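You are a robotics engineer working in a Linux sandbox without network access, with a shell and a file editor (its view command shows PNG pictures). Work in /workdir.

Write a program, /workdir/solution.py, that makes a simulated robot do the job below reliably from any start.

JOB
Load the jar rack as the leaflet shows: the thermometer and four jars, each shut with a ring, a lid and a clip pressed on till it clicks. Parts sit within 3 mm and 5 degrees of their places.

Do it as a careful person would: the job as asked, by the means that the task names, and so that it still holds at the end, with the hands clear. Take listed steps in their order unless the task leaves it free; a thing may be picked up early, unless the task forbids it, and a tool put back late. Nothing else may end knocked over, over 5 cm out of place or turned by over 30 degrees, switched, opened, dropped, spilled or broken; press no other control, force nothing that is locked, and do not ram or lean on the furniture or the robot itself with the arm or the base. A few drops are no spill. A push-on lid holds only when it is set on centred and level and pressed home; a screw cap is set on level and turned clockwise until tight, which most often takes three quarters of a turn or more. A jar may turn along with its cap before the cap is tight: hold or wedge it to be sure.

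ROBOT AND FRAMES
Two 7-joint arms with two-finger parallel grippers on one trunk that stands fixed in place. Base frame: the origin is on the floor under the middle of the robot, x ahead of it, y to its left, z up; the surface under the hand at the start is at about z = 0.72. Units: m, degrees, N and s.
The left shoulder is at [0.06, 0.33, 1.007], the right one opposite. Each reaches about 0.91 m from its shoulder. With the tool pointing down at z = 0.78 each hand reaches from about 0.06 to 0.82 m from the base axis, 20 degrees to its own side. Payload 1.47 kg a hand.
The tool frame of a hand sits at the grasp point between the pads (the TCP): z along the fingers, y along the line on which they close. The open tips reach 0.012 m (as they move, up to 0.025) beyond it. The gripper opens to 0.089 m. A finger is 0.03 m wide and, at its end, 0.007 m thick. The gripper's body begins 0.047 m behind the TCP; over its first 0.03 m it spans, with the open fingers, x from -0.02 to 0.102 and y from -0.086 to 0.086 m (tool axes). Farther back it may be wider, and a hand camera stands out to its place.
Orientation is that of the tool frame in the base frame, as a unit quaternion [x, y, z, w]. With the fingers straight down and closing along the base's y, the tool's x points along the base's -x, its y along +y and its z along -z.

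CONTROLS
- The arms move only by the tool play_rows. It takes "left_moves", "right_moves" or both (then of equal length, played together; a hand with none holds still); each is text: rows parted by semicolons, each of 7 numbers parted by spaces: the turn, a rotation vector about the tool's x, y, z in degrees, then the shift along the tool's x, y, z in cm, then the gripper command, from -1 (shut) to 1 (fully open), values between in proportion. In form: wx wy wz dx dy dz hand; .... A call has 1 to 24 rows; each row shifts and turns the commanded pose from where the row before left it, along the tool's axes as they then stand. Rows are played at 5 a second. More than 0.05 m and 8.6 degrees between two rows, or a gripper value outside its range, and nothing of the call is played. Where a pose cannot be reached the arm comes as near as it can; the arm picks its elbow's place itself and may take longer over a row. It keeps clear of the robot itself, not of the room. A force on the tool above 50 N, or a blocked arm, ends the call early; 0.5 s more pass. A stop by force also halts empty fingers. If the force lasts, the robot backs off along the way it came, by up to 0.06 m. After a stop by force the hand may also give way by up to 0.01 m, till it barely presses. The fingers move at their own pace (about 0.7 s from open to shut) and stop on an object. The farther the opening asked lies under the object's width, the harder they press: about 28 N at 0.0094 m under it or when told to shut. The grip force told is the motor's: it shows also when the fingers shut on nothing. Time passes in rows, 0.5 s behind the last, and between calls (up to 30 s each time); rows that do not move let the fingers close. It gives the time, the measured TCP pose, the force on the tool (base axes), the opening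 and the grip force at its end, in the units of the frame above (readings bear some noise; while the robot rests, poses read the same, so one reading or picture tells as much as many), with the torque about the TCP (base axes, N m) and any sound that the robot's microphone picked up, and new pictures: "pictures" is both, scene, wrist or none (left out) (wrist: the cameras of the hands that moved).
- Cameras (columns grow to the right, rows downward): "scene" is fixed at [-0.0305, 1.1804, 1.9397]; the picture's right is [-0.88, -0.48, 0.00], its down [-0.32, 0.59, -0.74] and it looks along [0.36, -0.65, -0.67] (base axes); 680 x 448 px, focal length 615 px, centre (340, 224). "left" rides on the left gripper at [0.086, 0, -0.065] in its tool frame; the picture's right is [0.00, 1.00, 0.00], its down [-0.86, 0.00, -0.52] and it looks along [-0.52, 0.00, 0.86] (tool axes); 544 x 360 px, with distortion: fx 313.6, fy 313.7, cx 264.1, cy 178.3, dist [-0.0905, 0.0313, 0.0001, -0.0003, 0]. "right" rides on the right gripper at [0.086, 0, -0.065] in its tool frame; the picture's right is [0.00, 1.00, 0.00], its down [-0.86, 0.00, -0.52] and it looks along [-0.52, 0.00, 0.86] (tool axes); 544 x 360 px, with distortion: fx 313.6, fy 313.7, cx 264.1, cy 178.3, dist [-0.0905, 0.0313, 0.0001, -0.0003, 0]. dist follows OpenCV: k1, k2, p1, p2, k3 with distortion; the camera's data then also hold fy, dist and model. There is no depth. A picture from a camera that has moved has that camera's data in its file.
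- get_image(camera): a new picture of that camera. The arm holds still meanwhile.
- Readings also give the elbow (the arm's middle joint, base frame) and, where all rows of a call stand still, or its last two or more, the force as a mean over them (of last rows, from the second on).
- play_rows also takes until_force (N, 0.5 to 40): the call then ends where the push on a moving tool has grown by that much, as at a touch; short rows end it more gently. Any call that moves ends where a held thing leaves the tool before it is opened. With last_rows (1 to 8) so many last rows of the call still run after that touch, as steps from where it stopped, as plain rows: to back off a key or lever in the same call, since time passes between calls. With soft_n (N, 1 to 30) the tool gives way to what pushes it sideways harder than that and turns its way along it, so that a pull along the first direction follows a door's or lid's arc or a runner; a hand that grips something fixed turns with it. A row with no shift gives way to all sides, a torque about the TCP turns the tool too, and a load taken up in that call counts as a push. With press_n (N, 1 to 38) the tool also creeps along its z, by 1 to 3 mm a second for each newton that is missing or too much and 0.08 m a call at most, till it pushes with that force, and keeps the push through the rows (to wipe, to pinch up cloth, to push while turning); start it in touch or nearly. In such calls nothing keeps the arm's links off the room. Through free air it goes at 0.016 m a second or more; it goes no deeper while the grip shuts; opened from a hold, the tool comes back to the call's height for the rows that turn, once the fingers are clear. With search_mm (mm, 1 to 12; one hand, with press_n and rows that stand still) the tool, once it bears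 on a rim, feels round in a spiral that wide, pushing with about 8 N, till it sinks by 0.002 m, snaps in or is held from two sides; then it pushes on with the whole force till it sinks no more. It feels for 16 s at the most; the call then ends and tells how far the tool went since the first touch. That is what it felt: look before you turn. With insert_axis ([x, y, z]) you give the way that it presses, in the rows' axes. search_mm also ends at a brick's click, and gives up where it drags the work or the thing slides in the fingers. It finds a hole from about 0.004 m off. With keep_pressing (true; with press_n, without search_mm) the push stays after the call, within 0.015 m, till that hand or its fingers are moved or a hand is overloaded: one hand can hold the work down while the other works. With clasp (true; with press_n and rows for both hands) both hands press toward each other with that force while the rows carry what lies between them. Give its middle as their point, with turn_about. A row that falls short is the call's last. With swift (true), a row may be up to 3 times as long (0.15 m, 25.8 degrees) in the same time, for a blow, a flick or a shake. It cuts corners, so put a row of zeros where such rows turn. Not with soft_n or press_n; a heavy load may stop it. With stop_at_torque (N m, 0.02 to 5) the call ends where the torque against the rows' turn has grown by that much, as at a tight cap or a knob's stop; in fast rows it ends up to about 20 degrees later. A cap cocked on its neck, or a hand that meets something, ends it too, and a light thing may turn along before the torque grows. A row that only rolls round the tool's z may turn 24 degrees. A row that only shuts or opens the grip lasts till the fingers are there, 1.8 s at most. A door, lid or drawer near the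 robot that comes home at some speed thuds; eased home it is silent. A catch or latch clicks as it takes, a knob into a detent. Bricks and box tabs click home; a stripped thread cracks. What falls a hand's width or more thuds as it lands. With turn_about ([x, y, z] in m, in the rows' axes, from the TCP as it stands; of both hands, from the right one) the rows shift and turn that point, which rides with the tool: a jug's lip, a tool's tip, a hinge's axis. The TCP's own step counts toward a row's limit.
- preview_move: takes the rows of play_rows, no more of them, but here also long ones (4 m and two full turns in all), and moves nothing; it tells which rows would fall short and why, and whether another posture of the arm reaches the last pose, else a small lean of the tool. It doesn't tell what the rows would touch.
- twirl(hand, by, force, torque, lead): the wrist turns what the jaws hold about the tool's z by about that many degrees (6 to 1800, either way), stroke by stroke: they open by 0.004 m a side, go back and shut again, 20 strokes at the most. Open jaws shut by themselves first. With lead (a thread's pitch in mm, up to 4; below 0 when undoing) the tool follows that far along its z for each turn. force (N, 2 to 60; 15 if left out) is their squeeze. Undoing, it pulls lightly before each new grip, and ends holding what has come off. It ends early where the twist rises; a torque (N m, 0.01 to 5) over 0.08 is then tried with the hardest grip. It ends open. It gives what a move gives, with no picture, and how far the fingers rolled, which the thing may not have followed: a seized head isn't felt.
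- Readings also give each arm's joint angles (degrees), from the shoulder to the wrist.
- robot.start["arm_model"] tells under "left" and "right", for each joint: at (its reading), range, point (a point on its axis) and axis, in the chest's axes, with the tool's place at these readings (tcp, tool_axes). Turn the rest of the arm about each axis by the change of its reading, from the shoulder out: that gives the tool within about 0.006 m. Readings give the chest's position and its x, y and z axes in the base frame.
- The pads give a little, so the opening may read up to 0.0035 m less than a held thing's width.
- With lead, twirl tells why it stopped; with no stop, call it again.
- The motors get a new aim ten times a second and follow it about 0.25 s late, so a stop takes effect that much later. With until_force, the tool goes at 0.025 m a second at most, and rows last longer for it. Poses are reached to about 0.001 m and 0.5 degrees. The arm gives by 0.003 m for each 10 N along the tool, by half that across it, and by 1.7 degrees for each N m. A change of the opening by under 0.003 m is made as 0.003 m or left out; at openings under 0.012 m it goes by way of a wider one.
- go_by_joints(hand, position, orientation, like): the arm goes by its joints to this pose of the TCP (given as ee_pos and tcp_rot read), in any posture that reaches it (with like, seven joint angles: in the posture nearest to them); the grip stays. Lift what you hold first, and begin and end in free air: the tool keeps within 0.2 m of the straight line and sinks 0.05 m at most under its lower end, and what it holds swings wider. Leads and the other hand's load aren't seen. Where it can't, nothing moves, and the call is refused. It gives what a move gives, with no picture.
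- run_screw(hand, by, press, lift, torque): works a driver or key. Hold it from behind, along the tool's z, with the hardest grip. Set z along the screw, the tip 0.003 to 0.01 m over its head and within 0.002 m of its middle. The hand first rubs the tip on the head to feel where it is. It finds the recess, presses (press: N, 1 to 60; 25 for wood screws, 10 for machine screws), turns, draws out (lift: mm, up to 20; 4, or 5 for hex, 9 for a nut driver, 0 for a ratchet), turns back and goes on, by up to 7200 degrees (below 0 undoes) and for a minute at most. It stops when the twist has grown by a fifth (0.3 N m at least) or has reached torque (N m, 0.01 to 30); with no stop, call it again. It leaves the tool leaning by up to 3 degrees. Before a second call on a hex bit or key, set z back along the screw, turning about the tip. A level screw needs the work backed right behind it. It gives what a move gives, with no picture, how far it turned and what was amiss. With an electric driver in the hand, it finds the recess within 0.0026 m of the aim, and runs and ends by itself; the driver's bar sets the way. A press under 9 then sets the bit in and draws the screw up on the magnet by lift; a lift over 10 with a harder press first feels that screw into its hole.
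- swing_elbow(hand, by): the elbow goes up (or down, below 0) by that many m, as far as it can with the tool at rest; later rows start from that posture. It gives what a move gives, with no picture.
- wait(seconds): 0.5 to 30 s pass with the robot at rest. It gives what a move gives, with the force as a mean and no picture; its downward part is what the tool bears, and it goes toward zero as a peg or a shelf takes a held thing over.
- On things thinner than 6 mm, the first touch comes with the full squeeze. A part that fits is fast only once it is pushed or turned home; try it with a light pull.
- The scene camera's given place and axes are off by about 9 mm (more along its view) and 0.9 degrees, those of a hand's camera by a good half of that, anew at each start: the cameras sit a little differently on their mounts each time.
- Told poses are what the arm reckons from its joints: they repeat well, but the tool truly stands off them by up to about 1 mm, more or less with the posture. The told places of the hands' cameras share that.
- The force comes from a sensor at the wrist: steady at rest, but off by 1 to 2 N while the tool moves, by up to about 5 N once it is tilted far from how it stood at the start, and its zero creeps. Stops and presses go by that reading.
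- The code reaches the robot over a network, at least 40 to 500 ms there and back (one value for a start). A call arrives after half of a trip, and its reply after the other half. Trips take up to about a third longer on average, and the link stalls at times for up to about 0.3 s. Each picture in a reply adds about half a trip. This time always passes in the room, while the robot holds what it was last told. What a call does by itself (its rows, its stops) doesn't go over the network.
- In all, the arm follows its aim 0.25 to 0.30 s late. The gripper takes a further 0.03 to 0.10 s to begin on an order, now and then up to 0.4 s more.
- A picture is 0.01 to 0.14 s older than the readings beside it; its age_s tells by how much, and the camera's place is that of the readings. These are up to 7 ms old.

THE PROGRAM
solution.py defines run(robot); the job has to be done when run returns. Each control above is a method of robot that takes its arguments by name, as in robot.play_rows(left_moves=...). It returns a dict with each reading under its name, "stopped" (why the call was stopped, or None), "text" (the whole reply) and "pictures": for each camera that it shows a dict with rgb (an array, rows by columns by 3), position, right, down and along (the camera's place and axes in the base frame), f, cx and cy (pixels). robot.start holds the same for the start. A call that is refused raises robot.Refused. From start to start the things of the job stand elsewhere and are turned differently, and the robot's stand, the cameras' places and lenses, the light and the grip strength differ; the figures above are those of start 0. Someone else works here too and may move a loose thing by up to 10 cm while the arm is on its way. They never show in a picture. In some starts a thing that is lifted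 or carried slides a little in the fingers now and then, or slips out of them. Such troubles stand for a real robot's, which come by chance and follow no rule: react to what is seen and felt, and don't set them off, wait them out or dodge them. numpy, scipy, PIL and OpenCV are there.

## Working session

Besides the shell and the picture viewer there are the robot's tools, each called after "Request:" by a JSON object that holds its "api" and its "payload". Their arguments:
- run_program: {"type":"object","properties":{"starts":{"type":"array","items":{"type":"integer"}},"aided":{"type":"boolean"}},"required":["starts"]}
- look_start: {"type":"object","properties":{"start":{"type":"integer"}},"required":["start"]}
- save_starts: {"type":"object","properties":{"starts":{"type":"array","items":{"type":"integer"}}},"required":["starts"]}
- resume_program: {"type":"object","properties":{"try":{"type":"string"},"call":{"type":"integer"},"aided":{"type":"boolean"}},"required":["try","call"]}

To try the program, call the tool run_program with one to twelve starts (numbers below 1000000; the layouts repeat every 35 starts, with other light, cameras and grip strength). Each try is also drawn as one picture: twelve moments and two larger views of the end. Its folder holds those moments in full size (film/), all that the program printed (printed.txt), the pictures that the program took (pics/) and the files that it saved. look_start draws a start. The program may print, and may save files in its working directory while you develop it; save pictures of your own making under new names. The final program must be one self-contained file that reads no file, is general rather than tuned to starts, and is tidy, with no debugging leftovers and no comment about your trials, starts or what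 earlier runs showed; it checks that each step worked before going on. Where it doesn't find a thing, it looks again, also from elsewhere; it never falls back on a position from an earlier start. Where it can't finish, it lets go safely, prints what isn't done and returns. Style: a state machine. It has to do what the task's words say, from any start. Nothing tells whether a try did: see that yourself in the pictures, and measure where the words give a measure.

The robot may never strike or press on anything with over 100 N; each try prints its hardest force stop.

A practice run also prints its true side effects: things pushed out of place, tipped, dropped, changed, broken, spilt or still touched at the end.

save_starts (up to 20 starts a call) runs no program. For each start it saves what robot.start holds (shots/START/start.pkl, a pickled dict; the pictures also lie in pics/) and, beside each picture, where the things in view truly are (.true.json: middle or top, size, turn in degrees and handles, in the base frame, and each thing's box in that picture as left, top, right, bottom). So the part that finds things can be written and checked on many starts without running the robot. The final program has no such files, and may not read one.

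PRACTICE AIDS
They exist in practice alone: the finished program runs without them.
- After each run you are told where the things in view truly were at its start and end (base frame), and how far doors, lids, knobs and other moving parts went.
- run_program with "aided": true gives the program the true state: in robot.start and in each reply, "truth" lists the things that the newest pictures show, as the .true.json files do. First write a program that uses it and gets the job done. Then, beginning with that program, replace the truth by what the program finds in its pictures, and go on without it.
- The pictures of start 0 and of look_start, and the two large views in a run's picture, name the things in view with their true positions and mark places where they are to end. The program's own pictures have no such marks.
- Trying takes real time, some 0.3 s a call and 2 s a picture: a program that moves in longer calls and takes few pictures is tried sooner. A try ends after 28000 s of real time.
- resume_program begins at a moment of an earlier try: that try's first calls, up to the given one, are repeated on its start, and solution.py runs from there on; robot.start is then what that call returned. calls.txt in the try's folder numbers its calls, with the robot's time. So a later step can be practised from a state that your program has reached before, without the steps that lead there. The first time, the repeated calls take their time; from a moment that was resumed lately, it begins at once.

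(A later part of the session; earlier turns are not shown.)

```bash
cd /workdir && cat src/c_view.py; cat dev/wrap.py
```

```text
# ---------------------------------------------------------------- solids and outlines

class Block:
    """A box along its owner's axes; sizes in mm."""

    def __init__(self, x, y, z):
        self.low, self.high = np.array([x, y, z], float).T / 1000

    def slab(self, start, way, inset, axis):
        a = (self.low[axis] + inset - start[axis]) / way[axis]
        b = (self.high[axis] - inset - start[axis]) / way[axis]
        return np.minimum(a, b), np.maximum(a, b)

    def span(self, start, way, inset):
        """How far along each ray it enters and leaves the solid; rays are given as rows of x, y and z."""
        enter, leave = zip(*[self.slab(start, way, inset, axis) for axis in range(3)])
        return np.max(enter, 0), np.min(leave, 0)

    @property
    def corners(self):
        return grid(*zip(self.low, self.high))

    def skin(self, step):
        """Points all over the surface."""
        points = grid(*[spaced(low, high, step) for low, high in zip(self.low, self.high)])
        return points[np.any((points == self.low) | (points == self.high), 1)]


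class Drum(Block):
    """A cylinder along its owner's z; sizes in mm."""

    def __init__(self, radius, z, x=0, y=0):
        super().__init__((x - radius, x + radius), (y - radius, y + radius), z)
        self.radius, self.middle = radius / 1000, np.array([x, y]) / 1000

    def span(self, start, way, inset):
        x, y, square = start[0] - self.middle[0], start[1] - self.middle[1], way[0] ** 2 + way[1] ** 2
        nearest = -(x * way[0] + y * way[1]) / square
        half = ((self.radius - inset) ** 2 - (x + nearest * way[0]) ** 2 - (y + nearest * way[1]) ** 2) / square
        half = np.sign(half) * np.sqrt(np.abs(half))
        enter, leave = self.slab(start, way, inset, 2)
        return np.maximum(enter, nearest - half), np.minimum(leave, nearest + half)

    def skin(self, step):
        section = grid(spaced(0, self.radius, step), spaced(self.low[2], self.high[2], step))
        rim = (section[:, 0] == self.radius) | np.isin(section[:, 1], (self.low[2], self.high[2]))
        return np.concatenate([circle(*1000 * np.r_[ring, self.middle], count=1 + int(6.3 * ring[0] / step))[:, :3]
                               for ring in section[rim]])


class Wall(Drum):
    """A tube's wall, as a ray meets it on its way into the hollow, or else on its way out."""

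    def __init__(self, radii, z, inward):
        super().__init__(radii[1], z)
        self.hollow, self.inward = Drum(radii[0], (-9000, 9000)), inward

    def span(self, start, way, inset):
        enter, leave = super().span(start, way, inset)
        into, out = self.hollow.span(start, way, -inset)
        return (enter, np.minimum(leave, into)) if self.inward else (np.maximum(enter, out), leave)


def tube(radii, z):
    return [Wall(radii, z, inward) for inward in (True, False)]


class Slope(Block):
    """A wedge: the part of a box under the plane through its lowest front edge and its highest back edge."""

    def span(self, start, way, inset):
        enter, leave = super().span(start, way, inset)
        normal = unit(np.cross(self.high - self.low, Y))
        toward = np.tensordot(normal, way, 1)
        cut = (self.low @ normal - np.tensordot(normal, start, 1) - inset) / toward
        return np.where(toward < 0, np.maximum(enter, cut), enter), np.where(toward < 0, leave, np.minimum(leave, cut))


def first_hit(solids, points, goal, inset):
    """The share of the way from each point to the goal at which a solid is met (inf: none)."""
    start, way = (np.moveaxis(rays, -1, 0).copy() for rays in np.broadcast_arrays(points, goal - points))
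    way[np.abs(way) < 1e-9] = 1e-9
    hit = np.full(start.shape[1:], np.inf)
    for solid in solids:
        enter, leave = solid.span(start, way, inset)
        hit = np.where(np.minimum(leave, 1) > np.maximum(enter, 0), np.minimum(hit, enter), hit)
    return hit


def hidden(solids, points, eye):
    return first_hit(solids, points, eye, 0.0004) < np.inf


def circle(radius, z, x=0, y=0, count=36):
    """Edge samples as rows of a point (given in mm) and a tangent."""
    angle = (np.arange(count) + 0.5) * 2 * np.pi / count
    cos, sin, zero = np.cos(angle), np.sin(angle), 0 * angle
    return np.c_[np.c_[x + radius * cos, y + radius * sin, z + zero] / 1000, -sin, cos, zero]


def path(*corners, step=4.0):
    rows = []
    for a, b in zip(np.array(corners[:-1], float), np.array(corners[1:], float)):
        count = max(1, round(np.linalg.norm(b - a) / step))
        part = (np.arange(count)[:, None] + 0.5) / count
        rows.append(np.c_[(a + part * (b - a)) / 1000, np.tile(unit(b - a), (count, 1))])
    return np.concatenate(rows)


def rectangle(x, y, z, step=4.0):
    return path(*[(x[i], y[j], z) for i, j in ((0, 0), (1, 0), (1, 1), (0, 1), (0, 0))], step=step)


class Shape:
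    """Solids, the edges that show well, and round flanks (radius, heights) that show against the background.

    The screens are the solids as far as they hide those edges: without hollows and clear glass.
    """

    def __init__(self, solids, edges, flanks=(), screens=None):
        self.solids, self.edges = solids, np.concatenate(edges)
        self.screens = solids if screens is None else screens
        self.flanks = np.array([(side * radius, z) for radius, heights in flanks for z in heights
                                for side in (-1, 1)]).reshape(-1, 2) / 1000
        self.size = np.linalg.norm(self.edges[:, :3], axis=1).max()

    @cached_property
    def skin(self):
        return np.concatenate([solid.skin(0.005) for solid in self.solids])

    def outline(self, frames, eye):
        """Edge points and tangents in the base frame, and which of them face the eye."""
        rot = frames[..., :3, :3]
        eye = (eye - place_of(frames))[..., None, :] @ rot
        rows = np.broadcast_to(self.edges, frames.shape[:-2] + self.edges.shape)
        if len(self.flanks):
            radius, height = self.flanks.T[..., None]
            toward = unit(eye * [1, 1, 0])
            cos = np.abs(radius) / np.maximum(apart(eye, 0 * Z)[..., None], np.abs(radius))
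            points = (np.abs(radius) * cos * toward + radius * np.sqrt(1 - cos ** 2) * np.cross(Z, toward)
                      + height * Z)
            rows = np.concatenate([rows, np.concatenate([points, 0 * points + Z], -1)], -2)
        shown = ~hidden(self.screens, rows[..., :3], eye)
        return apply(frames, rows[..., :3]), rows[..., 3:] @ np.swapaxes(rot, -1, -2), shown


def finger_solids(gap, slack=0.0):
    half, tip = 500 * gap, 1000 * tip_depth(gap)
    return [Block((-15, 15), sorted((side * half, side * (half + thick + 1000 * slack))), (tip - far, tip - near))
            for side in (-1, 1) for thick, near, far in ((7, 0, 13), (13, 13, 32), (25, 32, 60))]


# ---------------------------------------------------------------- pictures

def grain_of(image, faint):
    """Edge normals as doubled angles, of length 1 on a clear edge."""
    gx, gy = (cv2.Sobel(image, -1, *order, scale=1 / 8) for order in ((1, 0), (0, 1)))
    xx, yy, xy = dot(gx, gx), dot(gy, gy), dot(gx, gy)
    return np.dstack([xx - yy, 2 * xy]) / (xx + yy + faint ** 2 + 1e-6)[..., None]


def doubled(normals):
    return np.stack([normals[..., 0] ** 2 - normals[..., 1] ** 2, 2 * normals[..., 0] * normals[..., 1]], -1)


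class Lens:
    """A hand camera, with what is learnt about it: where it truly sits, and how it renders the table's colour."""

    def __init__(self, picture):
        self.focal = np.array([picture["f"], picture["fy"]])
        self.centre = np.array([picture["cx"], picture["cy"]])
        self.dist, self.size = picture["dist"], picture["rgb"].shape[:2]
        self.mount, self.table = CAMERA_MOUNT, None


class Outlook:
    """What a hand camera has in sight at a pose of the tool and an opening of the fingers."""

    def __init__(self, lens, tool, gap):
        self.lens, self.tool, self.gap = lens, tool, gap

    @property
    def camera(self):
        return self.tool @ self.lens.mount

    @property
    def eye(self):
        return place_of(self.camera)

    def project(self, points):
        camera = self.camera
        x, y, z = np.tensordot(camera[:3, :3].T, points - place_of(camera), (1, -1))
        x, y = x / np.maximum(z, 1e-4), y / np.maximum(z, 1e-4)
        k1, k2, p1, p2, k3 = self.lens.dist
        square = np.minimum(x * x + y * y, 2)
        gain = 1 + square * (k1 + square * (k2 + square * k3)) + 2 * (p2 * x + p1 * y)
        return np.stack([x * gain + p2 * square, y * gain + p1 * square], -1) * self.lens.focal + self.lens.centre

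    @cached_property
    def free(self):
        """The pixels that the hand's own fingers leave free."""
        free = np.ones(self.lens.size, np.float32)
        for solid in finger_solids(self.gap):
            corners = solid.corners + 0.001 * np.sign(solid.corners - solid.corners.mean(0))
            pixels = np.clip(self.project(apply(self.tool, corners)), -2000, 2000)
            cv2.fillConvexPoly(free, cv2.convexHull(pixels.round().astype(np.int32)), 0)
        return free

    @staticmethod
    def sample(image, pixels):
        """The image's values at pixel places; zero outside."""
        flat = pixels.reshape(-1, 2).astype(np.float32)
        rows = np.resize(flat, (-(-len(flat) // 1024), min(len(flat), 1024), 2))
        values = cv2.remap(image, rows, None, cv2.INTER_LINEAR).reshape((-1,) + image.shape[2:])
        return values[:len(flat)].reshape(pixels.shape[:-1] + image.shape[2:])

    def inside(self, pixels):
        x, y = np.moveaxis(pixels, -1, 0)
        return (x > 3) & (y > 3) & (x < self.lens.size[1] - 4) & (y < self.lens.size[0] - 4)

    def sees(self, pixels):
        return (self.sample(self.free, pixels) > 0.99) & self.inside(pixels)

    def normals(self, points, tangents):
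        pixels = self.project(points)
        return pixels, unit(self.project(points + 1e-4 * tangents) - pixels)[..., ::-1] * [1, -1]

    def scale(self, point):
        """Pixels per metre at a point."""
        return self.lens.focal[0] / np.linalg.norm(point - self.eye)


class View(Outlook):
    """One picture of a hand camera."""

    def __init__(self, picture, lens, gap):
        axes = Rotation.from_matrix(np.c_[picture["right"], picture["down"], picture["along"]]).as_matrix()
        super().__init__(lens, pose(axes, picture["position"]) @ np.linalg.inv(CAMERA_MOUNT), gap)
        rgb = picture["rgb"].astype(np.float32)
        noise = np.median(np.abs(cv2.Laplacian(rgb[..., 1], -1)))
        self.smooth = cv2.GaussianBlur(rgb, (0, 0), np.clip(0.5 + 0.03 * noise, 0.6, 0.9))
        self.light = cv2.GaussianBlur(self.smooth.mean(-1), (0, 0), 2) + 0.3 * np.median(self.smooth)

    @cached_property
    def grain(self):
        return grain_of(self.smooth, 0.05 * self.light)

    @cached_property
    def chroma(self):
        level = np.log(self.smooth + 4)
        return level[..., ::2] - level[..., 1:2]

    @cached_property
    def paints(self):
        """How much each pixel looks like each material, with the table's colour as the white balance."""
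        red, blue = np.moveaxis(self.chroma - self.lens.table, -1, 0)
        bright = np.log((self.smooth.max(-1) + 4) / (np.median(self.smooth.max(-1)) + 4))

        def near(to_red, to_blue, spread):
            return np.exp(-(((red - to_red) ** 2 + (blue - to_blue) ** 2) / spread ** 2) ** 2)

        paints = {
            "table": near(0, -0.01, 0.10),
            "steel": near(0.14, -0.07, 0.085) * ramp(bright, 0.6, 0.3),
            "glass": np.maximum(near(0.05, -0.17, 0.09), 0.7 * ramp(self.smooth.min(-1), 205, 235)),
            "paper": near(0.16, -0.11, 0.10) * ramp(bright, -0.45, -0.1),
            "wood": ramp(blue, -0.25, -0.35) * ramp(blue, -1.2, -0.9) * ramp(red, 0.2, 0.3) * ramp(red, 0.8, 0.65),
            "rubber": ramp(red, 0.6, 0.85) * ramp(red + 1.6 * blue, 0.3, 0),
            "red": ramp(red + blue, 0, 0.08) * ramp(red, 0.18, 0.26),
            "dark": ramp(bright, 0.2, -0.6) * ramp(blue, -1.0, -0.4) * ramp(red, 0.9, 0.5)}
        return {name: (255 * paint).astype(np.uint8) for name, paint in paints.items()}

    def paint(self, name, pixels):
        return self.sample(self.paints[name], pixels) / 255

    def edges(self, points, tangents, reach):
        """For each sample the offset in pixels to the edge next to it, its clearness, and pixels per metre."""
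        pixels, normal = self.normals(points, tangents)
        steps = np.arange(-reach - 1, reach + 1.01, 0.5)
        line = pixels[:, None] + steps[:, None] * normal[:, None]
        profile = np.stack([self.sample(self.smooth, line + along * normal[:, None, ::-1] * [1, -1])
                            for along in (-1, 0, 1)])
        across = np.linalg.norm(profile.mean(0)[:, 2:] - profile.mean(0)[:, :-2], axis=-1)
        along = np.linalg.norm(profile[2] - profile[0], axis=-1)[:, 2:-2] / 2
        before, here, after = across[:, :-2], across[:, 1:-1], across[:, 2:]
        clear = np.clip(here - 1.5 * along, 0, None) * (here > before) * (here >= after)
        clear = clear ** 2 / (clear ** 2 + (0.045 * self.sample(self.light, pixels)[:, None]) ** 2 + 1e-6)
        offset = steps[2:-2] + 0.25 * (before - after) / np.minimum(before - 2 * here + after, -1e-9)
        best = np.arange(len(points)), np.argmax(clear * np.exp(-(steps[2:-2] / reach) ** 2), 1)
        slope = np.stack([np.sum((self.project(points + 1e-4 * axis) - pixels) * normal, -1)
                          for axis in (X, Y, Z)], -1) / 1e-4
        return np.clip(offset[best], -reach, reach), clear[best], slope


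# ======== dev wrapper (not part of the final program)
import pickle, time as _time, traceback
_MT = 9
_LOG = open('log.txt', 'w'); _S = dict(n=0, t=0.0, truth=[], job=None, depth=0, cpu=_time.process_time())
_NAMES = {'jar rack': 'rack', 'cherry jar': 'jar', 'rubber sealing ring': 'ring', 'glass jar lid': 'lid', 'preserving thermometer': 'thermometer', 'spring clip': 'clip'}
np.set_printoptions(precision=1, suppress=True, linewidth=200)
def _log(*a): _LOG.write(' '.join(map(str, a)) + '\n'); _LOG.flush()
def _desc(t):
    if t is None: return 'None'
    s = '%s %.2f (%.1f %.1f %.1f) t%.1f' % (t.kind.name[:5], t.score, *(1000 * t.place), tilt_of(t.frame) / DEG)
    if not t.kind.spins: s += ' y%.1f' % (np.arctan2(t.frame[1, 0], t.frame[0, 0]) / DEG)
    tr = [x for x in _S['truth'] if _NAMES.get(x['name']) == t.kind.name and apart(x['centre'], t.place) < .02 and abs(x['centre'][2] - t.place[2]) < .04]
    if tr: s += ' ERR %s t%s y%s' % (1000 * (t.place - tr[0]['centre']), tr[0]['tilt'], tr[0]['yaw'])
    return s
def _wrapfit(name):
    f = globals()[name]
    def g(*a, **k):
        _S['depth'] += name in ('refit', 'find_parts', 'find_furniture')
        try: r = f(*a, **k)
        finally: _S['depth'] -= name in ('refit', 'find_parts', 'find_furniture')
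        if _S['depth'] == 0 and r is not None:
            for t in (r[:6] if isinstance(r, list) else [r]):
                _log('    ', name, _desc(t)); _S.setdefault('fits', []).append((_S.get('pic'), name, t.kind.name, t.frame.copy(), t.score))
        return r
    globals()[name] = g
for _n in ('narrow', 'refit', 'find_parts', 'find_furniture'): _wrapfit(_n)
class _Spy:
    def __init__(s, r): s.r = r; s.start = r.start; s.Refused = r.Refused
    def __getattr__(s, name):
        def g(**k):
            _S['n'] += 1
            try: r = getattr(s.r, name)(**k)
            except s.r.Refused as e: _log('  REFUSED', name, e); raise
            _S['t'] = r.get('t', _S['t'])
            if r.get('truth'): _S['truth'] = r['truth']
            if name == 'get_image':
                p = dict(r['pictures'][k['camera']]); _S['pic'] = _S['n']; cv2.imwrite('v%04d.jpg' % _S['n'], p.pop('rgb')[..., ::-1], [1, 95])
                j = _S['job']; arm = [a for a in j.body.arms if a.side == k['camera']][0]; l = j.body.lenses[arm]
                _S.setdefault('pics', {})[_S['n']] = dict(pic=p, side=arm.side, gap=float(arm.read('finger_gap')), mount=l.mount.copy(), table=l.table, truth=r.get('truth'), aim=arm.aim.copy(), things=[(t.kind.name, t.frame.copy()) for t in j.bench.things], load=j.body.load and (j.body.load.kind.name, j.body.load.frame))
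                _log('  #%d look %s' % (_S['n'], arm.side), np.round(arm.joints / DEG).astype(int))
            else:
                side = k.get('hand') or ('left' if 'left_moves' in k else 'right')
                notes = [l for l in r['text'].split('\n') if any(w in l for w in ('heard', 'short', 'left the', 'slid', 'slip'))]
                mv = k.get(side + '_moves', '')
                if name != 'play_rows' or r['stopped'] or notes or 'until_force' in k or _S.get('loud') or float(r[side + '_grip_force']) > .25 and mv.count(';') < 3:
                    _log('  #%d %s %s' % (_S['n'], name, k.get('by', '')), 1000 * np.array(r[side + '_ee_pos']), 'F', np.array(r[side + '_ft_force']), 'gap %.1f/%.2f %.2fN' % (1000 * r[side + '_finger_gap'], (float(mv.split()[-1]) + 1) * 44.45 if mv else 0, r[side + '_grip_force']), (r['stopped'] or '')[:60], *[n[:90] for n in notes])
            return r
        return g
def _wrapstate(name):
    f = getattr(Job, name)
    def g(self, *a):
        _S['job'] = self
        _log('%s #%d t=%.0f cpu=%.0f' % (name.upper(), _S['n'], _S['t'], _time.process_time() - _S['cpu']))
        try: r = f(self, *a)
        except Trouble as e: _log('  TROUBLE', e); raise
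        finally: pickle.dump(dict(pics=_S.get('pics'), fits=_S.get('fits')), open('dev.pkl', 'wb'))
        m = self.move
        if name == 'choose' and m and r == self.grasp:
            tl = lambda f: round(np.arccos(np.clip(-(f @ m.grip)[2, 2], -1, 1)) / DEG * np.sign((f @ m.grip)[2, 0] + 1e-6))
            _log('  MOVE', _desc(m.thing), m.arm.side, 'hold', HOLDS[m.thing.kind].index(m.hold), '%d>%d' % (tl(m.source), tl(m.target)), 'seat', m.seat, 1000 * place_of(m.target), 't%.0f' % (tilt_of(m.target) / DEG), 'held', 1000 * place_of(np.linalg.inv(m.grip)), 'cost %.1f' % m.cost)
        return r
    g.__name__ = name; setattr(Job, name, g)
for _n in _STATES: _wrapstate(_n)
_ml = measure_load
def measure_load(load, view):
    r = _ml(load, view)
    if r: _log('    load', 1000 * r.place, 'change', 1000 * (r.place - load.place), rotvec(r.frame[:3, :3] @ load.frame[:3, :3].T) / DEG)
    return r
_lower = Body.lower
def _lo(self, *a, **k):
    r = _lower(self, *a, **k); _log('    left', np.round(1000 * r[1], 1), 'touch' * r[0]); return r
Body.lower = _lo
def run(robot):
    Job.MOST_TROUBLES = _MT
    try: Job(_Spy(robot)).run()
    except Exception: _log(traceback.format_exc()); print(traceback.format_exc()[-600:])
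    _log('END t=%.0f' % _S['t'])
```

```bash
cd /workdir && cat dev/lg; ls; ls -d runs/* tries/* 2>/dev/null | tail -20; for r in 021_start42 021_start35 021_start36 021_start59; do echo == $r; dev/lg $r 0 2000 | grep -n -A14 'MOVE clip' | grep -E 'MOVE|snap|left|load|TROUBLE' | cut -c1-170; done
```

```text
#!/bin/bash
# lg run [from [to]] : compact log between call numbers
python3 - "$@" <<'P'
import sys,re,glob
f=glob.glob('/workdir/runs/%s*/log.txt'%sys.argv[1])[0]; a=int(sys.argv[2]) if len(sys.argv)>2 else 0; b=int(sys.argv[3]) if len(sys.argv)>3 else 1e9
drop=re.compile(sys.argv[4]) if len(sys.argv)>4 else None
n=0
for l in open(f):
    m=re.match(r'\s*(?:[A-Z_]+ )?#(\d+)',l)
    if m: n=int(m.group(1))
    if a<=n<=b and not (drop and drop.search(l)) and not l.startswith('CHOOSE'):
        l=re.sub(r' cpu=\d+| t=\d+','',l); l=re.sub(r'stopped in row \d+ \(\w+ hand\): ','!',l); l=l.replace('play_rows ','').replace('the force on the tool changed','touch').replace('narrow ','')
        print(re.sub(r' +',' ',l).replace('[ ','[').replace(' ]',']').rstrip()[:170])
P
dev
out
pics
runs
shots
solution.py
src
start0
runs/017_start35
runs/018_start35
runs/018_start43
runs/019_start35
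runs/019_start36
runs/019_start42
runs/019_start43
runs/020_start35
runs/020_start36
runs/020_start42
runs/020_start43
runs/021_start35
runs/021_start36
runs/021_start42
runs/021_start43
runs/021_start47
runs/021_start59
runs/022_start35
runs/023_start35
runs/024_start35
== 021_start42
407: MOVE clip 0.64 (605.4 295.9 753.0) t0.0 y-90.1 left hold 1 40>40 seat 2 [789.1 -10.9 809.3] t0 held [1.9 -0. 18.5] cost 3.0
409- #320 look left [39 20 -43 143 -33 -22 39]
412- left -0.1
415- #327 look left [43 53 -22 69 -13 29 49]
418- load [2.3 -0. 18.3] change [0.4 -0. -0.1] [-0. -0.4 0.2]
434: MOVE clip 0.61 (653.5 296.1 753.0) t0.0 y-89.8 left hold 0 0>0 seat None [584. -1.5 741.] t0 held [-0. 0. 35.9] cost 4.8
436- #341 look left [-15 32 22 94 -14 57 -78]
439- left 0.3
442- #348 look left [6 41 35 86 -26 61 -103]
445- load [-0.1 -0. 36.6] change [-0.1 -0. 0.7] [0.2 0. -0.2]
454: MOVE clip 0.57 (584.6 -1.0 741.0) t0.0 y30.3 right hold 1 30>30 seat 0 [796.2 -95.4 809.3] t0 held [1.5 -0. 18.2] cost 2.8
459- left 0.3
465- load [1.2 0. 18.1] change [-0.3 0. -0.] [-0. 0.3 -0.]
482: MOVE clip 0.63 (819.8 280.3 731.7) t72.5 y-90.0 ERR [0.8 0.3 -0.3] t73 y-90.0 left hold 1 23>-50 seat 3 [704.3 -16.1 809.3] t0 held [-6.3 0. 18.8] cost 3.4
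485- #384 look left [-10 55 21 69 -28 38 19]
488- left -0.1
491- #392 look left [4 42 38 94 -96 45 -78]
494- load [-6.5 0. 19.1] change [-0.2 0. 0.3] [0.1 -0.4 -0.4]
509: MOVE clip 0.66 (652.6 202.1 735.0) t90.0 y77.2 ERR [-0.4 0.1 -0.] t90 y77.0 left hold 2 0>0 seat None [464. 292.5 726.] t90 held [-0. 15. 22.9] cost 6.4
511- #405 look left [-19 47 44 85 -35 63 -71]
514- left -0.5
517- #412 look left [-40 5 43 139 -6 37 -22]
520- load [-0.2 15.4 23.5] change [-0.2 0.4 0.5] [-0.2 0. -0.]
529: MOVE clip 0.64 (463.8 291.6 726.0) t90.0 y150.5 ERR [-1.2 -0.4 0.] t90 y150.0 left hold 1 50>-40 seat 1 [707.3 -101.4 809.3] t0 held [-9.9 -0. 21.5] cost 4.1
532- #421 look left [-37 30 25 113 24 76 -145]
535- left 0.0
538- #428 look left [30 46 14 74 -59 42 -100]
541- load [-10.2 0.2 21.5] change [-0.3 0.2 0.] [-0.3 -0.2 0.1]
== 021_start35
354: MOVE clip 0.75 (512.2 -311.0 735.0) t90.0 y-145.2 ERR [-0.8 -1. -0.] t90 y-145.0 left hold 1 60>-30 seat 0 [688.5 -52. 809.3] t0 held [-13.5 0. 16.2] cost 3.8
357- #282 look left [30 58 30 74 -146 10 120]
360- left 0.1
364- #290 look left [19 38 20 87 -46 37 -120]
367- load [-13.5 -0. 16.9] change [0. -0. 0.8] [-0.4 1.9 -0.2]
381: MOVE clip 0.65 (511.8 -411.0 731.1) t78.1 y-162.8 right hold 1 -18>60 seat None [476. -1.5 741.] t0 held [6.6 -0. 22.2] cost 6.0
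386- left 0.2
392- load [6.6 0.1 22.1] change [0. 0.1 -0.1] [0.5 0.1 -0.3]
401: MOVE clip 0.58 (478.0 -0.3 741.0) t0.0 y117.8 left hold 0 -20>-20 seat 2 [695.9 32.6 809.3] t0 held [5.1 0. 37.] cost 2.3
403- #320 look left [22 38 26 85 -22 80 -8]
406- left 0.1
409- #327 look left [15 46 6 63 17 67 99]
412- load [4.5 -0.1 37.3] change [-0.6 -0.1 0.3] [0.3 -0.2 -0.2]
426: MOVE clip 0.63 (757.1 -351.3 732.6) t108.7 y88.1 ERR [-1.9 -0.3 -0.4] t110 y88.0 right hold 1 1>20 seat None [554. -193.5 735.] t90 held [-1.2 -0. 21.8] cost 6.8
431- left -0.3
437- load [-0.9 0.2 21.9] change [0.3 0.2 0.2] [-0.2 0.1 0.]
446: MOVE clip 0.56 (554.3 -193.7 735.0) t90.0 y-150.6 ERR [-0.7 -0.7 0.] t90 y-150.0 left hold 1 60>-30 seat 1 [605.6 -45.7 809.3] t0 held [-13.5 -0. 16.2] cost 3.9
448- #358 look left [60 42 -16 97 137 25 -137]
451- left -0.9
454- #365 look left [71 30 -36 108 -3 23 -139]
457- load [-13.4 -0. 15.9] change [0.1 -0. -0.3] [0.1 0.2 -0.1]
494: MOVE clip 0.58 (750.0 -206.3 735.9) t118.9 y93.9 right hold 1 21>50 seat None [554. -193.5 735.] t90 held [-6.1 -0. 26.] cost 7.8
499- left -0.2
506- load [-5.2 -0.1 26.1] change [0.8 -0.1 0.1] [0.3 -0.1 -0.]
515: MOVE clip 0.68 (553.1 -193.5 735.0) t90.0 y-149.9 left hold 1 60>-30 seat 3 [612.1 40. 809.3] t0 held [-13.5 -0. 16.2] cost 4.1
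517- #421 look left [59 42 -15 96 139 24 -139]
520- left 0.5
523- #428 look left [64 21 -36 120 -8 16 -143]
526- load [-13.8 -0. 16.7] change [-0.3 -0. 0.5] [-0.3 2.2 -0.3]
== 021_start36
369: MOVE clip 0.54 (599.1 -294.3 751.4) t1.3 y-88.9 ERR [-0.9 0.7 -1.6] t0 y-89.0 right hold 0 -1>0 seat 3 [564.6 112.9 809.3] t0 held [-0. 0. 37.9] cost 2.2
374- left 0.1
380- load [0.4 -0.2 38.1] change [0.4 -0.2 0.1] [0.4 0.3 -0.1]
395: MOVE clip 0.74 (650.8 -207.9 735.0) t90.0 y-105.9 left hold 1 60>-30 seat 2 [647.3 103.5 809.3] t0 held [-13.5 0. 16.2] cost 5.1
398- #332 look left [-123 -57 161 73 -88 16 118]
401- left 0.3
404- #340 look left [-125 -21 147 121 6 13 -166]
407- load [-12.9 0. 16.9] change [0.6 0. 0.7] [-0.4 0.1 0.2]
468: MOVE clip 0.77 (618.3 -200.5 735.0) t90.0 y-107.0 ERR [-0.7 0.5 -0.] t90 y-107.0 left hold 1 60>-30 seat 2 [649.5 101.1 809.3] t0 held [-13.5 -0. 16.2] cost 5.3
470- #385 look left [-113 -54 150 81 -92 11 128]
473- left 0.2
476- #391 [540.2 -218.7 812.7] F [-0.8 -0.6 -0.5] gap 50.4/50.80 0.20N !the held thing left the tool; left hand out of reach, approached as far as the arm can: row 5 (row
477- TROUBLE the clip slipped out of the fingers
479- #393 [540.1 -218.3 835.2] F [-0.7 -0.4 -0.6] gap 80.4/80.30 0.10N left hand out of reach, approached as far as the arm can: row 3 (row 3: joint 3 at its end
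482- #399 look left [48 39 -3 78 0 50 83]
493: MOVE clip 0.70 (567.5 -226.6 735.0) t90.0 y-120.7 ERR [0.5 -0.6 -0.] t90 y-121.0 left hold 1 60>-30 seat 2 [649.5 101.1 809.3] t0 held [-9.5 -0. 21.2] cost 5.4
495- #407 look left [88 65 -53 100 -11 -23 63]
498- left -3.0
503- #417 look left [-5 20 28 116 -46 22 -128]
506- load [-8.7 0. 20.6] change [0.8 0. -0.6] [-0.4 -0.3 0.2]
521: MOVE clip 0.60 (488.5 -268.4 732.4) t89.4 y-35.9 ERR [-0.5 1.6 -0.6] t90 y-36.0 right hold 2 -13>0 seat None [554. -139.5 735.] t90 held [0. 15. 22.9] cost 6.4
526- left 0.1
532- load [0.3 15.5 23.6] change [0.3 0.5 0.6] [-0.6 0.3 -0.1]
541: MOVE clip 0.66 (553.5 -138.8 735.0) t90.0 y119.6 ERR [-0.5 1.2 -0.] t90 y-61.0 right hold 1 60>-30 seat 0 [639.5 16.2 809.3] t0 held [-13.5 0. 16.2] cost 3.9
546- left -0.2
553- load [-13.6 0.1 15.7] change [-0.1 0.1 -0.4] [0.4 -0.4 -0.]
568: MOVE clip 0.70 (573.3 -352.2 735.0) t90.0 y169.9 right hold 1 30>-60 seat 1 [551.3 29.2 809.3] t0 held [-14.6 0. 17.2] cost 4.6
574- left 0.3
580- load [-15. -0.1 17.3] change [-0.4 -0.1 0.] [-0.6 -0.3 0.4]
== 021_start59
361: MOVE clip 0.70 (657.0 211.4 735.0) t90.0 y52.2 left hold 2 0>0 seat None [446. 238.5 726.] t90 held [-0. 15. 22.9] cost 6.4
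363- #276 look left [2 38 13 87 -10 56 -110]
366- left 0.1
369- #283 look left [10 2 1 142 0 36 -19]
372- load [0.1 15.3 23.6] change [0.1 0.3 0.6] [0.1 -0.1 -0.3]
381: MOVE clip 0.59 (445.7 237.9 726.0) t90.0 y150.0 left hold 1 60>-30 seat 2 [739.3 -18.1 809.3] t0 held [-13.5 0. 16.2] cost 4.1
383- #291 look left [-31 33 22 114 33 80 -147]
386- left 0.2
389- #298 look left [23 45 12 75 -38 40 -123]
392- load [-13.6 0. 16.6] change [-0.1 0. 0.5] [-0.1 -0.1 -0.1]
408: MOVE clip 0.66 (556.2 323.6 735.0) t90.0 y57.6 left hold 1 -10>-10 seat None [632. 136.5 735.] t90 held [-3. 0. 21.3] cost 7.2
410- #313 look left [33 14 -34 130 26 32 127]
413- left -0.4
417- #321 look left [21 44 -3 76 0 70 -11]
420- load [-3.2 -0. 21.6] change [-0.2 -0. 0.3] [-0.2 -0.5 -0.]
429: MOVE clip 0.60 (633.0 135.8 735.0) t90.0 y-120.1 left hold 1 50>-40 seat 0 [741.2 -103.8 809.3] t0 held [-5.9 -0. 24.5] cost 4.7
431- #329 look left [-23 36 41 135 3 -31 -31]
434- left -4.6
438- #338 look left [20 58 36 61 -74 54 -103]
441- load [-5.2 -0. 25.6] change [0.7 -0. 1.2] [0. -0.8 -0.2]
479: MOVE clip 0.70 (790.0 247.6 735.0) t90.0 y-143.8 ERR [1. -0.4 -0.] t90 y-144.0 left hold 1 -30>60 seat None [638. 136.5 750.] t0 held [6.6 -0. 22.2] cost 6.3
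481- #369 look left [-1 49 3 74 32 43 105]
483- TROUBLE the clip is not where it was
486- #371 look left [3 43 -2 71 3 53 68]
487- #373 look left [9 39 9 83 -35 41 -2]
491- #375 look left [7 41 6 88 -37 33 -1]
492- #377 look left [-2 52 8 64 1 53 38]
495: MOVE clip 0.70 (790.0 247.4 735.0) t90.0 y-143.7 ERR [1. -0.6 -0.] t90 y-144.0 left hold 1 -30>60 seat None [638. 136.5 750.] t0 held [6.6 -0. 22.2] cost 6.3
497- #379 look left [-3 49 5 75 30 42 106]
499- TROUBLE the clip is not where it was
502- #381 look left [2 43 0 71 1 53 69]
503- #383 look left [9 39 9 84 -35 41 -3]
507- #385 look left [7 41 6 88 -37 32 -1]
508- #387 look left [-3 52 10 64 0 53 40]
511: MOVE clip 0.70 (790.1 247.5 735.0) t90.0 y-143.7 ERR [1.1 -0.5 -0.] t90 y-144.0 left hold 1 -30>60 seat None [638. 136.5 750.] t0 held [6.6 -0. 22.2] cost 6.3
513- #389 look left [-2 49 5 74 30 42 106]
515- TROUBLE the clip is not where it was
518- #391 look left [2 43 0 71 1 53 68]
519- #393 look left [8 39 10 83 -36 41 -2]
523- #395 look left [6 42 7 88 -39 33 0]
524- #397 look left [-3 52 9 64 0 54 39]
527: MOVE clip 0.69 (790.1 247.5 735.0) t90.0 y-143.7 ERR [1.1 -0.5 -0.] t90 y-144.0 left hold 1 -30>60 seat None [638. 136.5 750.] t0 held [6.6 -0. 22.2] cost 6.3
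529- #399 look left [-2 49 4 74 31 42 106]
531- TROUBLE the clip is not where it was
534- #401 look left [15 -43 -9 150 -18 27 18]
535- #403 look left [20 10 -19 92 5 54 1]
536- #405 look left [36 3 -5 106 -24 40 29]
```

```bash
cd /workdir && for r in 021_start42 021_start35 021_start36 021_start59; do echo == $r; dev/lg $r 0 2000 | awk '/MOVE/{m=$0; c=($2=="clip")} /^PUT/{if(c&&m!~/None/){print m; p=1}} /^(VERIFY|CARRY|RECOVER)/{p=0} p&&/F \[/{print}' | sed -E 's/MOVE clip.*(left|right) hold/MOVE \1 hold/; s/gap//' | cut -c1-120; done
```

```text
== 021_start42
 MOVE left hold 1 40>40 seat 2 [789.1 -10.9 809.3] t0 held [1.9 -0. 18.5] cost 3.0
 #328 [775.8 -11. 891.4] F [-0.2 -0.5 0.9]  60.0/50.80 22.70N
 #329 [775.7 -11.8 824.3] F [-0.1 -0.2 1.8]  60.0/50.80 23.10N !touch
 #330 [775.8 -12.1 824.2] F [-0.4 0.1 5.6]  60.0/50.80 22.40N
 #331 [776.5 -12.4 824.4] F [-2.2 0.6 9.7]  60.0/50.80 22.80N
 #332 [776.7 -12.7 824.2] F [-2. 1. 13.]  60.0/50.80 22.30N
 #333 [776.8 -12.9 823.6] F [-5.2 2.2 16.8]  60.0/50.80 22.90N
 #334 [777. -12.8 822.7] F [-8.5 3.7 20.3]  60.0/50.80 23.60N heard: snap
 MOVE right hold 1 30>30 seat 0 [796.2 -95.4 809.3] t0 held [1.5 -0. 18.2] cost 2.8
 #367 [784.5 -98.3 895.2] F [1. -1.3 -0.5]  60.0/50.80 24.00N
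 #368 [784.7 -98.7 827.6] F [0.5 -1.1 -0.1]  60.0/50.80 23.40N !the force on the tool change
 #369 [784.8 -98.7 827.6] F [-0.1 -1. 4.3]  60.0/50.80 23.20N
 #370 [785. -98.6 827.5] F [-2.2 -1.4 8.4]  60.0/50.80 24.00N
 #371 [785.1 -98.5 827.4] F [-2.8 -1.4 12.1]  60.0/50.80 23.70N
 #372 [785.5 -98.1 827.3] F [-5.5 -2.2 16.3]  60.0/50.80 23.60N
 #373 [786.4 -97.5 827.] F [-6.6 -2.4 19.8]  60.0/50.80 24.00N
 #374 [786.5 -97.6 819.3] F [-4.5 -2. 16.9]  60.4/50.80 24.30N heard: snap
 MOVE left hold 1 23>-50 seat 3 [704.3 -16.1 809.3] t0 held [-6.3 0. 18.8] cost 3.4
 #393 [686.1 -16.6 886.] F [-0.2 -1. 1.]  60.0/50.80 24.00N
 #394 [686. -16.8 818.8] F [-0.1 -0.7 1.5]  60.0/50.80 23.20N !touch
 #395 [686.5 -16.6 818.7] F [-1.2 0.2 6.8]  60.0/50.80 22.90N
 #396 [687. -17.2 818.5] F [-3. 0.6 11.2]  60.0/50.80 23.50N
 #397 [687.5 -17.6 818.1] F [-5.3 2.3 16.3]  60.0/50.80 23.90N
 #398 [687. -17.5 817.4] F [-6.6 3.4 19.8]  60.0/50.80 23.90N heard: snap
 MOVE left hold 1 50>-40 seat 1 [707.3 -101.4 809.3] t0 held [-9.9 -0. 21.5] cost 4.1
 #429 [687.4 -102.3 889.6] F [0.1 -0.1 0.6]  60.0/50.80 22.90N
 #430 [688.3 -102.4 821.4] F [0.2 -0.3 1.3]  60.0/50.80 23.60N !touch
 #431 [688.3 -102.4 821.4] F [0.4 -0.4 4.8]  60.0/50.80 22.80N
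 #432 [688.4 -102.7 821.3] F [-1.4 0.8 9.1]  60.0/50.80 23.40N
 #433 [688.7 -103.1 821.4] F [-4. 2.9 13.9]  60.0/50.80 23.40N
 #434 [689.1 -103.6 821.1] F [-4.9 3.4 17.4]  60.0/50.80 23.20N
 #435 [689.3 -103.8 820.6] F [-5. 4.1 20.4]  60.0/50.80 22.90N
 #436 [689. -103.7 814.] F [-4. 3.6 18.]  60.4/50.80 23.20N heard: snap
== 021_start35
 MOVE left hold 1 60>-30 seat 0 [688.5 -52. 809.3] t0 held [-13.5 0. 16.2] cost 3.8
 #291 [668.1 -50.3 888.2] F [-0.7 0.6 -0.1]  60.1/50.80 23.20N
 #292 [669. -51.4 818.6] F [-0.8 0.4 1.2]  60.1/50.80 23.40N !touch
 #293 [669.1 -51.1 817.9] F [-0.6 0.9 4.8]  60.1/50.80 24.00N
 #294 [669.5 -51.2 817.6] F [-1.7 1.3 8.4]  60.1/50.80 23.00N
 #295 [670.2 -51.5 817.] F [-3.6 1.8 12.8]  60.1/50.80 24.00N heard: snap
 MOVE left hold 0 -20>-20 seat 2 [695.9 32.6 809.3] t0 held [5.1 0. 37.] cost 2.3
 #328 [697.5 41. 915.8] F [-1. 0.5 0.1]  11.9/2.50 23.80N
 #329 [697.4 41.2 849.3] F [-1.1 1.1 1.4]  11.9/2.50 24.10N !touch
 #330 [697.4 41.1 849.1] F [-1.6 2.3 5.5]  11.9/2.50 24.00N
 #331 [698.4 41.2 849.] F [-3.6 3.3 10.2]  11.9/2.50 23.90N
 #332 [698.4 41.7 848.2] F [-5.6 4.3 14.9]  11.9/2.50 23.50N heard: snap
 MOVE left hold 1 60>-30 seat 1 [605.6 -45.7 809.3] t0 held [-13.5 -0. 16.2] cost 3.9
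 #366 [585.8 -44.4 884.4] F [-0.7 0.4 0.2]  60.1/50.80 22.70N
 #367 [585.8 -43.9 818.2] F [-1.1 0.6 1.1]  60.1/50.80 22.80N !touch
 #368 [586. -44. 818.] F [-1.9 1.1 6.]  60.1/50.80 23.40N
 #369 [586.4 -44.8 817.6] F [-4.7 2.6 11.9]  60.1/50.80 23.50N
 #370 [586.8 -45.1 817.2] F [-6.6 3.8 16.7]  60.5/50.80 23.10N
 #371 [587.5 -44.8 812.4] F [-6.2 3.4 16.5]  60.5/50.80 24.20N heard: snap
 MOVE left hold 1 60>-30 seat 3 [612.1 40. 809.3] t0 held [-13.5 -0. 16.2] cost 4.1
 #429 [592.2 41.6 885.7] F [-1.1 0.8 -0.2]  60.1/50.80 23.30N
 #430 [592. 40.9 818.3] F [-2.2 1.1 0.8]  60.1/50.80 22.30N !touch
 #431 [592.3 40.7 818.1] F [-4.8 2.2 6.6]  60.1/50.80 22.30N
 #432 [592.2 41. 817.1] F [-6.1 2.4 10.8]  60.1/50.80 23.80N
 #433 [592.9 40.7 817.1] F [-8.5 3.2 15.2]  60.1/50.80 23.00N
 #434 [593.6 40.7 812.9] F [-6.5 3. 15.2]  60.5/50.80 23.90N
 #435 [594.2 40.3 810.7] F [-5.6 3.1 16.5]  60.5/50.80 23.80N
 #436 [595. 40.5 807.6] F [-4.2 2.5 17.3]  60.8/50.80 24.00N
 #437 [595.6 40. 803.9] F [-4. 3.2 17.9]  60.8/50.80 25.30N
 #438 [595.9 40.2 800.2] F [-3. 2.4 17.3]  60.8/50.80 24.50N
 #439 [596.3 40.1 797.5] F [-3.8 2.7 19.4]  60.8/50.80 25.00N
 MOVE left hold 1 60>-30 seat 3 [612.1 40. 809.3] t0 held [-13.5 -0. 16.2] cost 4.1
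 #446 [596.7 40.4 867.8] F [-0.9 0.7 0.1]  60.8/50.80 23.90N
 #447 [596.2 40.3 798.8] F [-1.2 1. 0.5]  60.8/50.80 24.20N !touch
 #448 [596.3 40.1 797.7] F [-1.2 1.1 3.4]  60.8/50.80 24.50N
 #449 [596.1 39.8 795.4] F [-3.4 1.5 7.9]  60.8/50.80 23.70N
 #450 [596.2 39.9 795.] F [-4.9 2.2 12.6]  60.8/50.80 24.10N
 #451 [596.9 39.2 794.1] F [-7.3 4.3 18.7]  60.8/50.80 24.20N
 #452 [596.8 39.8 790.8] F [-8.3 4.9 20.]  60.8/50.80 23.20N heard: snap
== 021_start36
 MOVE right hold 0 -1>0 seat 3 [564.6 112.9 809.3] t0 held [-0. 0. 37.9] cost 2.2
 #316 [565. 111.1 917.] F [-0.9 -1.9 0.1]  12.0/2.50 25.80N
 #317 [565.3 112.4 849.5] F [-1.2 -2. 1.1]  12.0/2.50 26.00N !the force on the tool change
 #318 [565.8 112.5 849.3] F [-2.2 -3. 6.1]  12.0/2.50 26.20N
 #319 [565.8 112.7 848.8] F [-3.7 -4. 10.8]  12.0/2.50 25.80N
 #320 [566.2 113.1 848.7] F [-5.3 -5.4 14.6]  12.0/2.50 26.60N
 #321 [566.1 112.7 847.8] F [-7. -7. 18.9]  12.0/2.50 26.20N heard: snap
 MOVE left hold 1 60>-30 seat 2 [647.3 103.5 809.3] t0 held [-13.5 0. 16.2] cost 5.1
 #341 [629.5 103. 887.5] F [-0.9 -0.5 -0.2]  60.1/50.80 23.30N
 #342 [630.3 103.4 819.3] F [-0.8 -0.5 0.4]  60.1/50.80 22.70N !touch
 #343 [630.6 103.3 819.] F [-2.1 -0.1 5.7]  60.1/50.80 23.00N
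 #344 [631.3 103. 818.7] F [-2.6 0.4 10.4]  60.1/50.80 23.00N
 #345 [632.4 102.4 818.6] F [-4.5 0.9 15.7]  60.1/50.80 23.30N
 #346 [633. 102.4 815.] F [-3.6 0.7 15.9]  60.3/50.80 23.60N
 #347 [633.3 102. 813.3] F [-3.5 1. 18.8]  60.3/50.80 23.50N
 #348 [633.3 102.2 807.4] F [-2.5 0.7 16.7]  60.8/50.80 24.50N
 #349 [634. 101.9 803.9] F [-2.3 0.4 17.1]  60.8/50.80 25.60N
 #350 [634. 102. 799.4] F [-2. 0.4 16.1]  60.8/50.80 24.80N
 #351 [634.3 102.1 797.8] F [-2.7 1. 19.]  60.8/50.80 24.30N
 MOVE left hold 1 60>-30 seat 2 [649.5 101.1 809.3] t0 held [-9.5 -0. 21.2] cost 5.4
 #418 [631.6 102.7 892.4] F [-0.9 -0.2 -0.4]  60.1/50.80 24.00N
 #419 [631.5 102.9 824.6] F [-0.4 -0.5 -0.2]  60.1/50.80 23.70N !touch
 #420 [632. 102.5 824.4] F [-1.3 -0.1 5.2]  60.1/50.80 23.80N
 #421 [632.9 102. 824.3] F [-3.3 0.7 10.8]  60.1/50.80 23.70N
 #422 [633.5 101.9 823.8] F [-3.9 1.4 15.7]  60.1/50.80 24.10N
 #423 [633.8 101.8 819.8] F [-3.7 1.6 16.3]  60.1/50.80 25.00N heard: snap
 MOVE right hold 1 60>-30 seat 0 [639.5 16.2 809.3] t0 held [-13.5 0. 16.2] cost 3.9
 #457 [619.8 19.2 885.9] F [-2.1 -2. 0.4]  60.1/50.80 23.00N
 #458 [620.2 20. 818.3] F [-2.2 -2. 1.3]  60.1/50.80 23.80N !the force on the tool change
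 #459 [620.2 20.2 818.1] F [-2.5 -3.1 6.]  60.1/50.80 23.60N
 #460 [620.9 20.7 817.8] F [-4.7 -3.7 11.1]  60.1/50.80 23.40N
 #461 [621.1 21. 817.4] F [-5.6 -5.3 15.5]  60.1/50.80 24.00N
 #462 [620.9 20.3 814.7] F [-7. -6. 18.1]  60.3/50.80 24.20N heard: snap
 MOVE right hold 1 30>-60 seat 1 [551.3 29.2 809.3] t0 held [-14.6 0. 17.2] cost 4.6
 #480 [532.1 30.3 873.8] F [-2.3 -2.1 0.2]  60.3/50.80 23.20N
 #481 [532.3 30.6 806.8] F [-2.7 -2.4 1.1]  60.3/50.80 23.20N !the force on the tool change
 #482 [532.5 30.7 806.4] F [-3.1 -3. 6.5]  60.3/50.80 23.00N
 #483 [532.5 30.2 805.3] F [-5.9 -6.6 12.6]  60.3/50.80 23.20N heard: snap
 #484 [532. 29.9 805.5] F [-2.6 -3.9 3.3]  60.3/50.80 23.00N
== 021_start59
 MOVE left hold 1 60>-30 seat 2 [739.3 -18.1 809.3] t0 held [-13.5 0. 16.2] cost 4.1
 #299 [718.4 -18.5 886.5] F [-0.4 0.9 -0.7]  60.1/50.80 22.90N
 #300 [717.6 -19.1 819.] F [-1. 1.1 0.3]  60.1/50.80 23.80N !touch
 #301 [718. -19.3 818.9] F [-3.5 1.8 4.9]  60.1/50.80 23.50N
 #302 [718. -19.5 818.7] F [-4. 2.6 8.6]  60.1/50.80 24.00N
 #303 [718.3 -20.3 818.5] F [-6.4 3.6 13.]  60.1/50.80 23.50N
 #304 [718.7 -20.8 818.2] F [-7.4 4.1 16.5]  60.1/50.80 23.10N
 #305 [719.3 -20.1 811.5] F [-6.3 3.7 14.9]  60.5/50.80 25.20N heard: snap
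 MOVE left hold 1 50>-40 seat 0 [741.2 -103.8 809.3] t0 held [-5.9 -0. 24.5] cost 4.7
 #339 [723.7 -106. 894.2] F [-0.6 0.7 -0.8]  59.6/50.80 23.60N
 #340 [724.2 -105.8 828.3] F [-0.4 0.8 0.3]  59.6/50.80 23.80N !touch
 #341 [724.1 -105.9 828.1] F [-0.3 0.8 4.2]  59.6/50.80 23.20N
 #342 [724.4 -106.1 827.5] F [-2.3 1.6 7.4]  59.6/50.80 23.40N
 #343 [724.6 -106.2 827.1] F [-4.2 2.9 11.4]  59.6/50.80 23.60N
 #344 [725.2 -106.7 826.8] F [-5.8 4. 14.4]  59.6/50.80 23.80N
 #345 [725.7 -107.2 826.4] F [-6.5 4.3 17.9]  59.6/50.80 23.50N
 #346 [726.2 -107.2 825.2] F [-6.4 4.2 20.2]  60.1/50.80 23.80N
 #347 [727. -106.5 816.7] F [-3.8 3.6 15.7]  60.5/50.80 24.40N
 #348 [727.2 -106.6 816.4] F [-4.8 4.2 18.6]  60.5/50.80 24.20N
 #349 [727.6 -106.8 812.7] F [-2.2 3.3 18.8]  60.5/50.80 24.90N
 MOVE left hold 1 50>-40 seat 0 [741.2 -103.8 809.3] t0 held [-5.9 -0. 24.5] cost 4.7
 #354 [726.3 -106.3 897.2] F [-0.5 0.6 -0.4]  60.5/50.80 24.30N
 #355 [726.4 -106.4 814.1] F [-0.4 0.8 0.8]  60.5/50.80 24.00N !touch
 #356 [726.3 -106.3 813.7] F [-0.5 0.7 4.3]  60.5/50.80 24.20N
 #357 [727.1 -106.7 813.5] F [-2. 1.9 8.3]  60.5/50.80 24.30N
 #358 [727.5 -106.8 813.4] F [-2.5 2.3 11.3]  60.5/50.80 24.80N
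 #359 [727.8 -107. 813.5] F [-4.4 4.3 15.3]  60.5/50.80 24.60N
 #360 [728.2 -107.2 813.] F [-5.1 4.5 18.7]  60.5/50.80 25.00N
 #361 [728.8 -106.3 806.5] F [-4.5 4.7 17.2]  60.7/50.80 25.70N heard: snap
```

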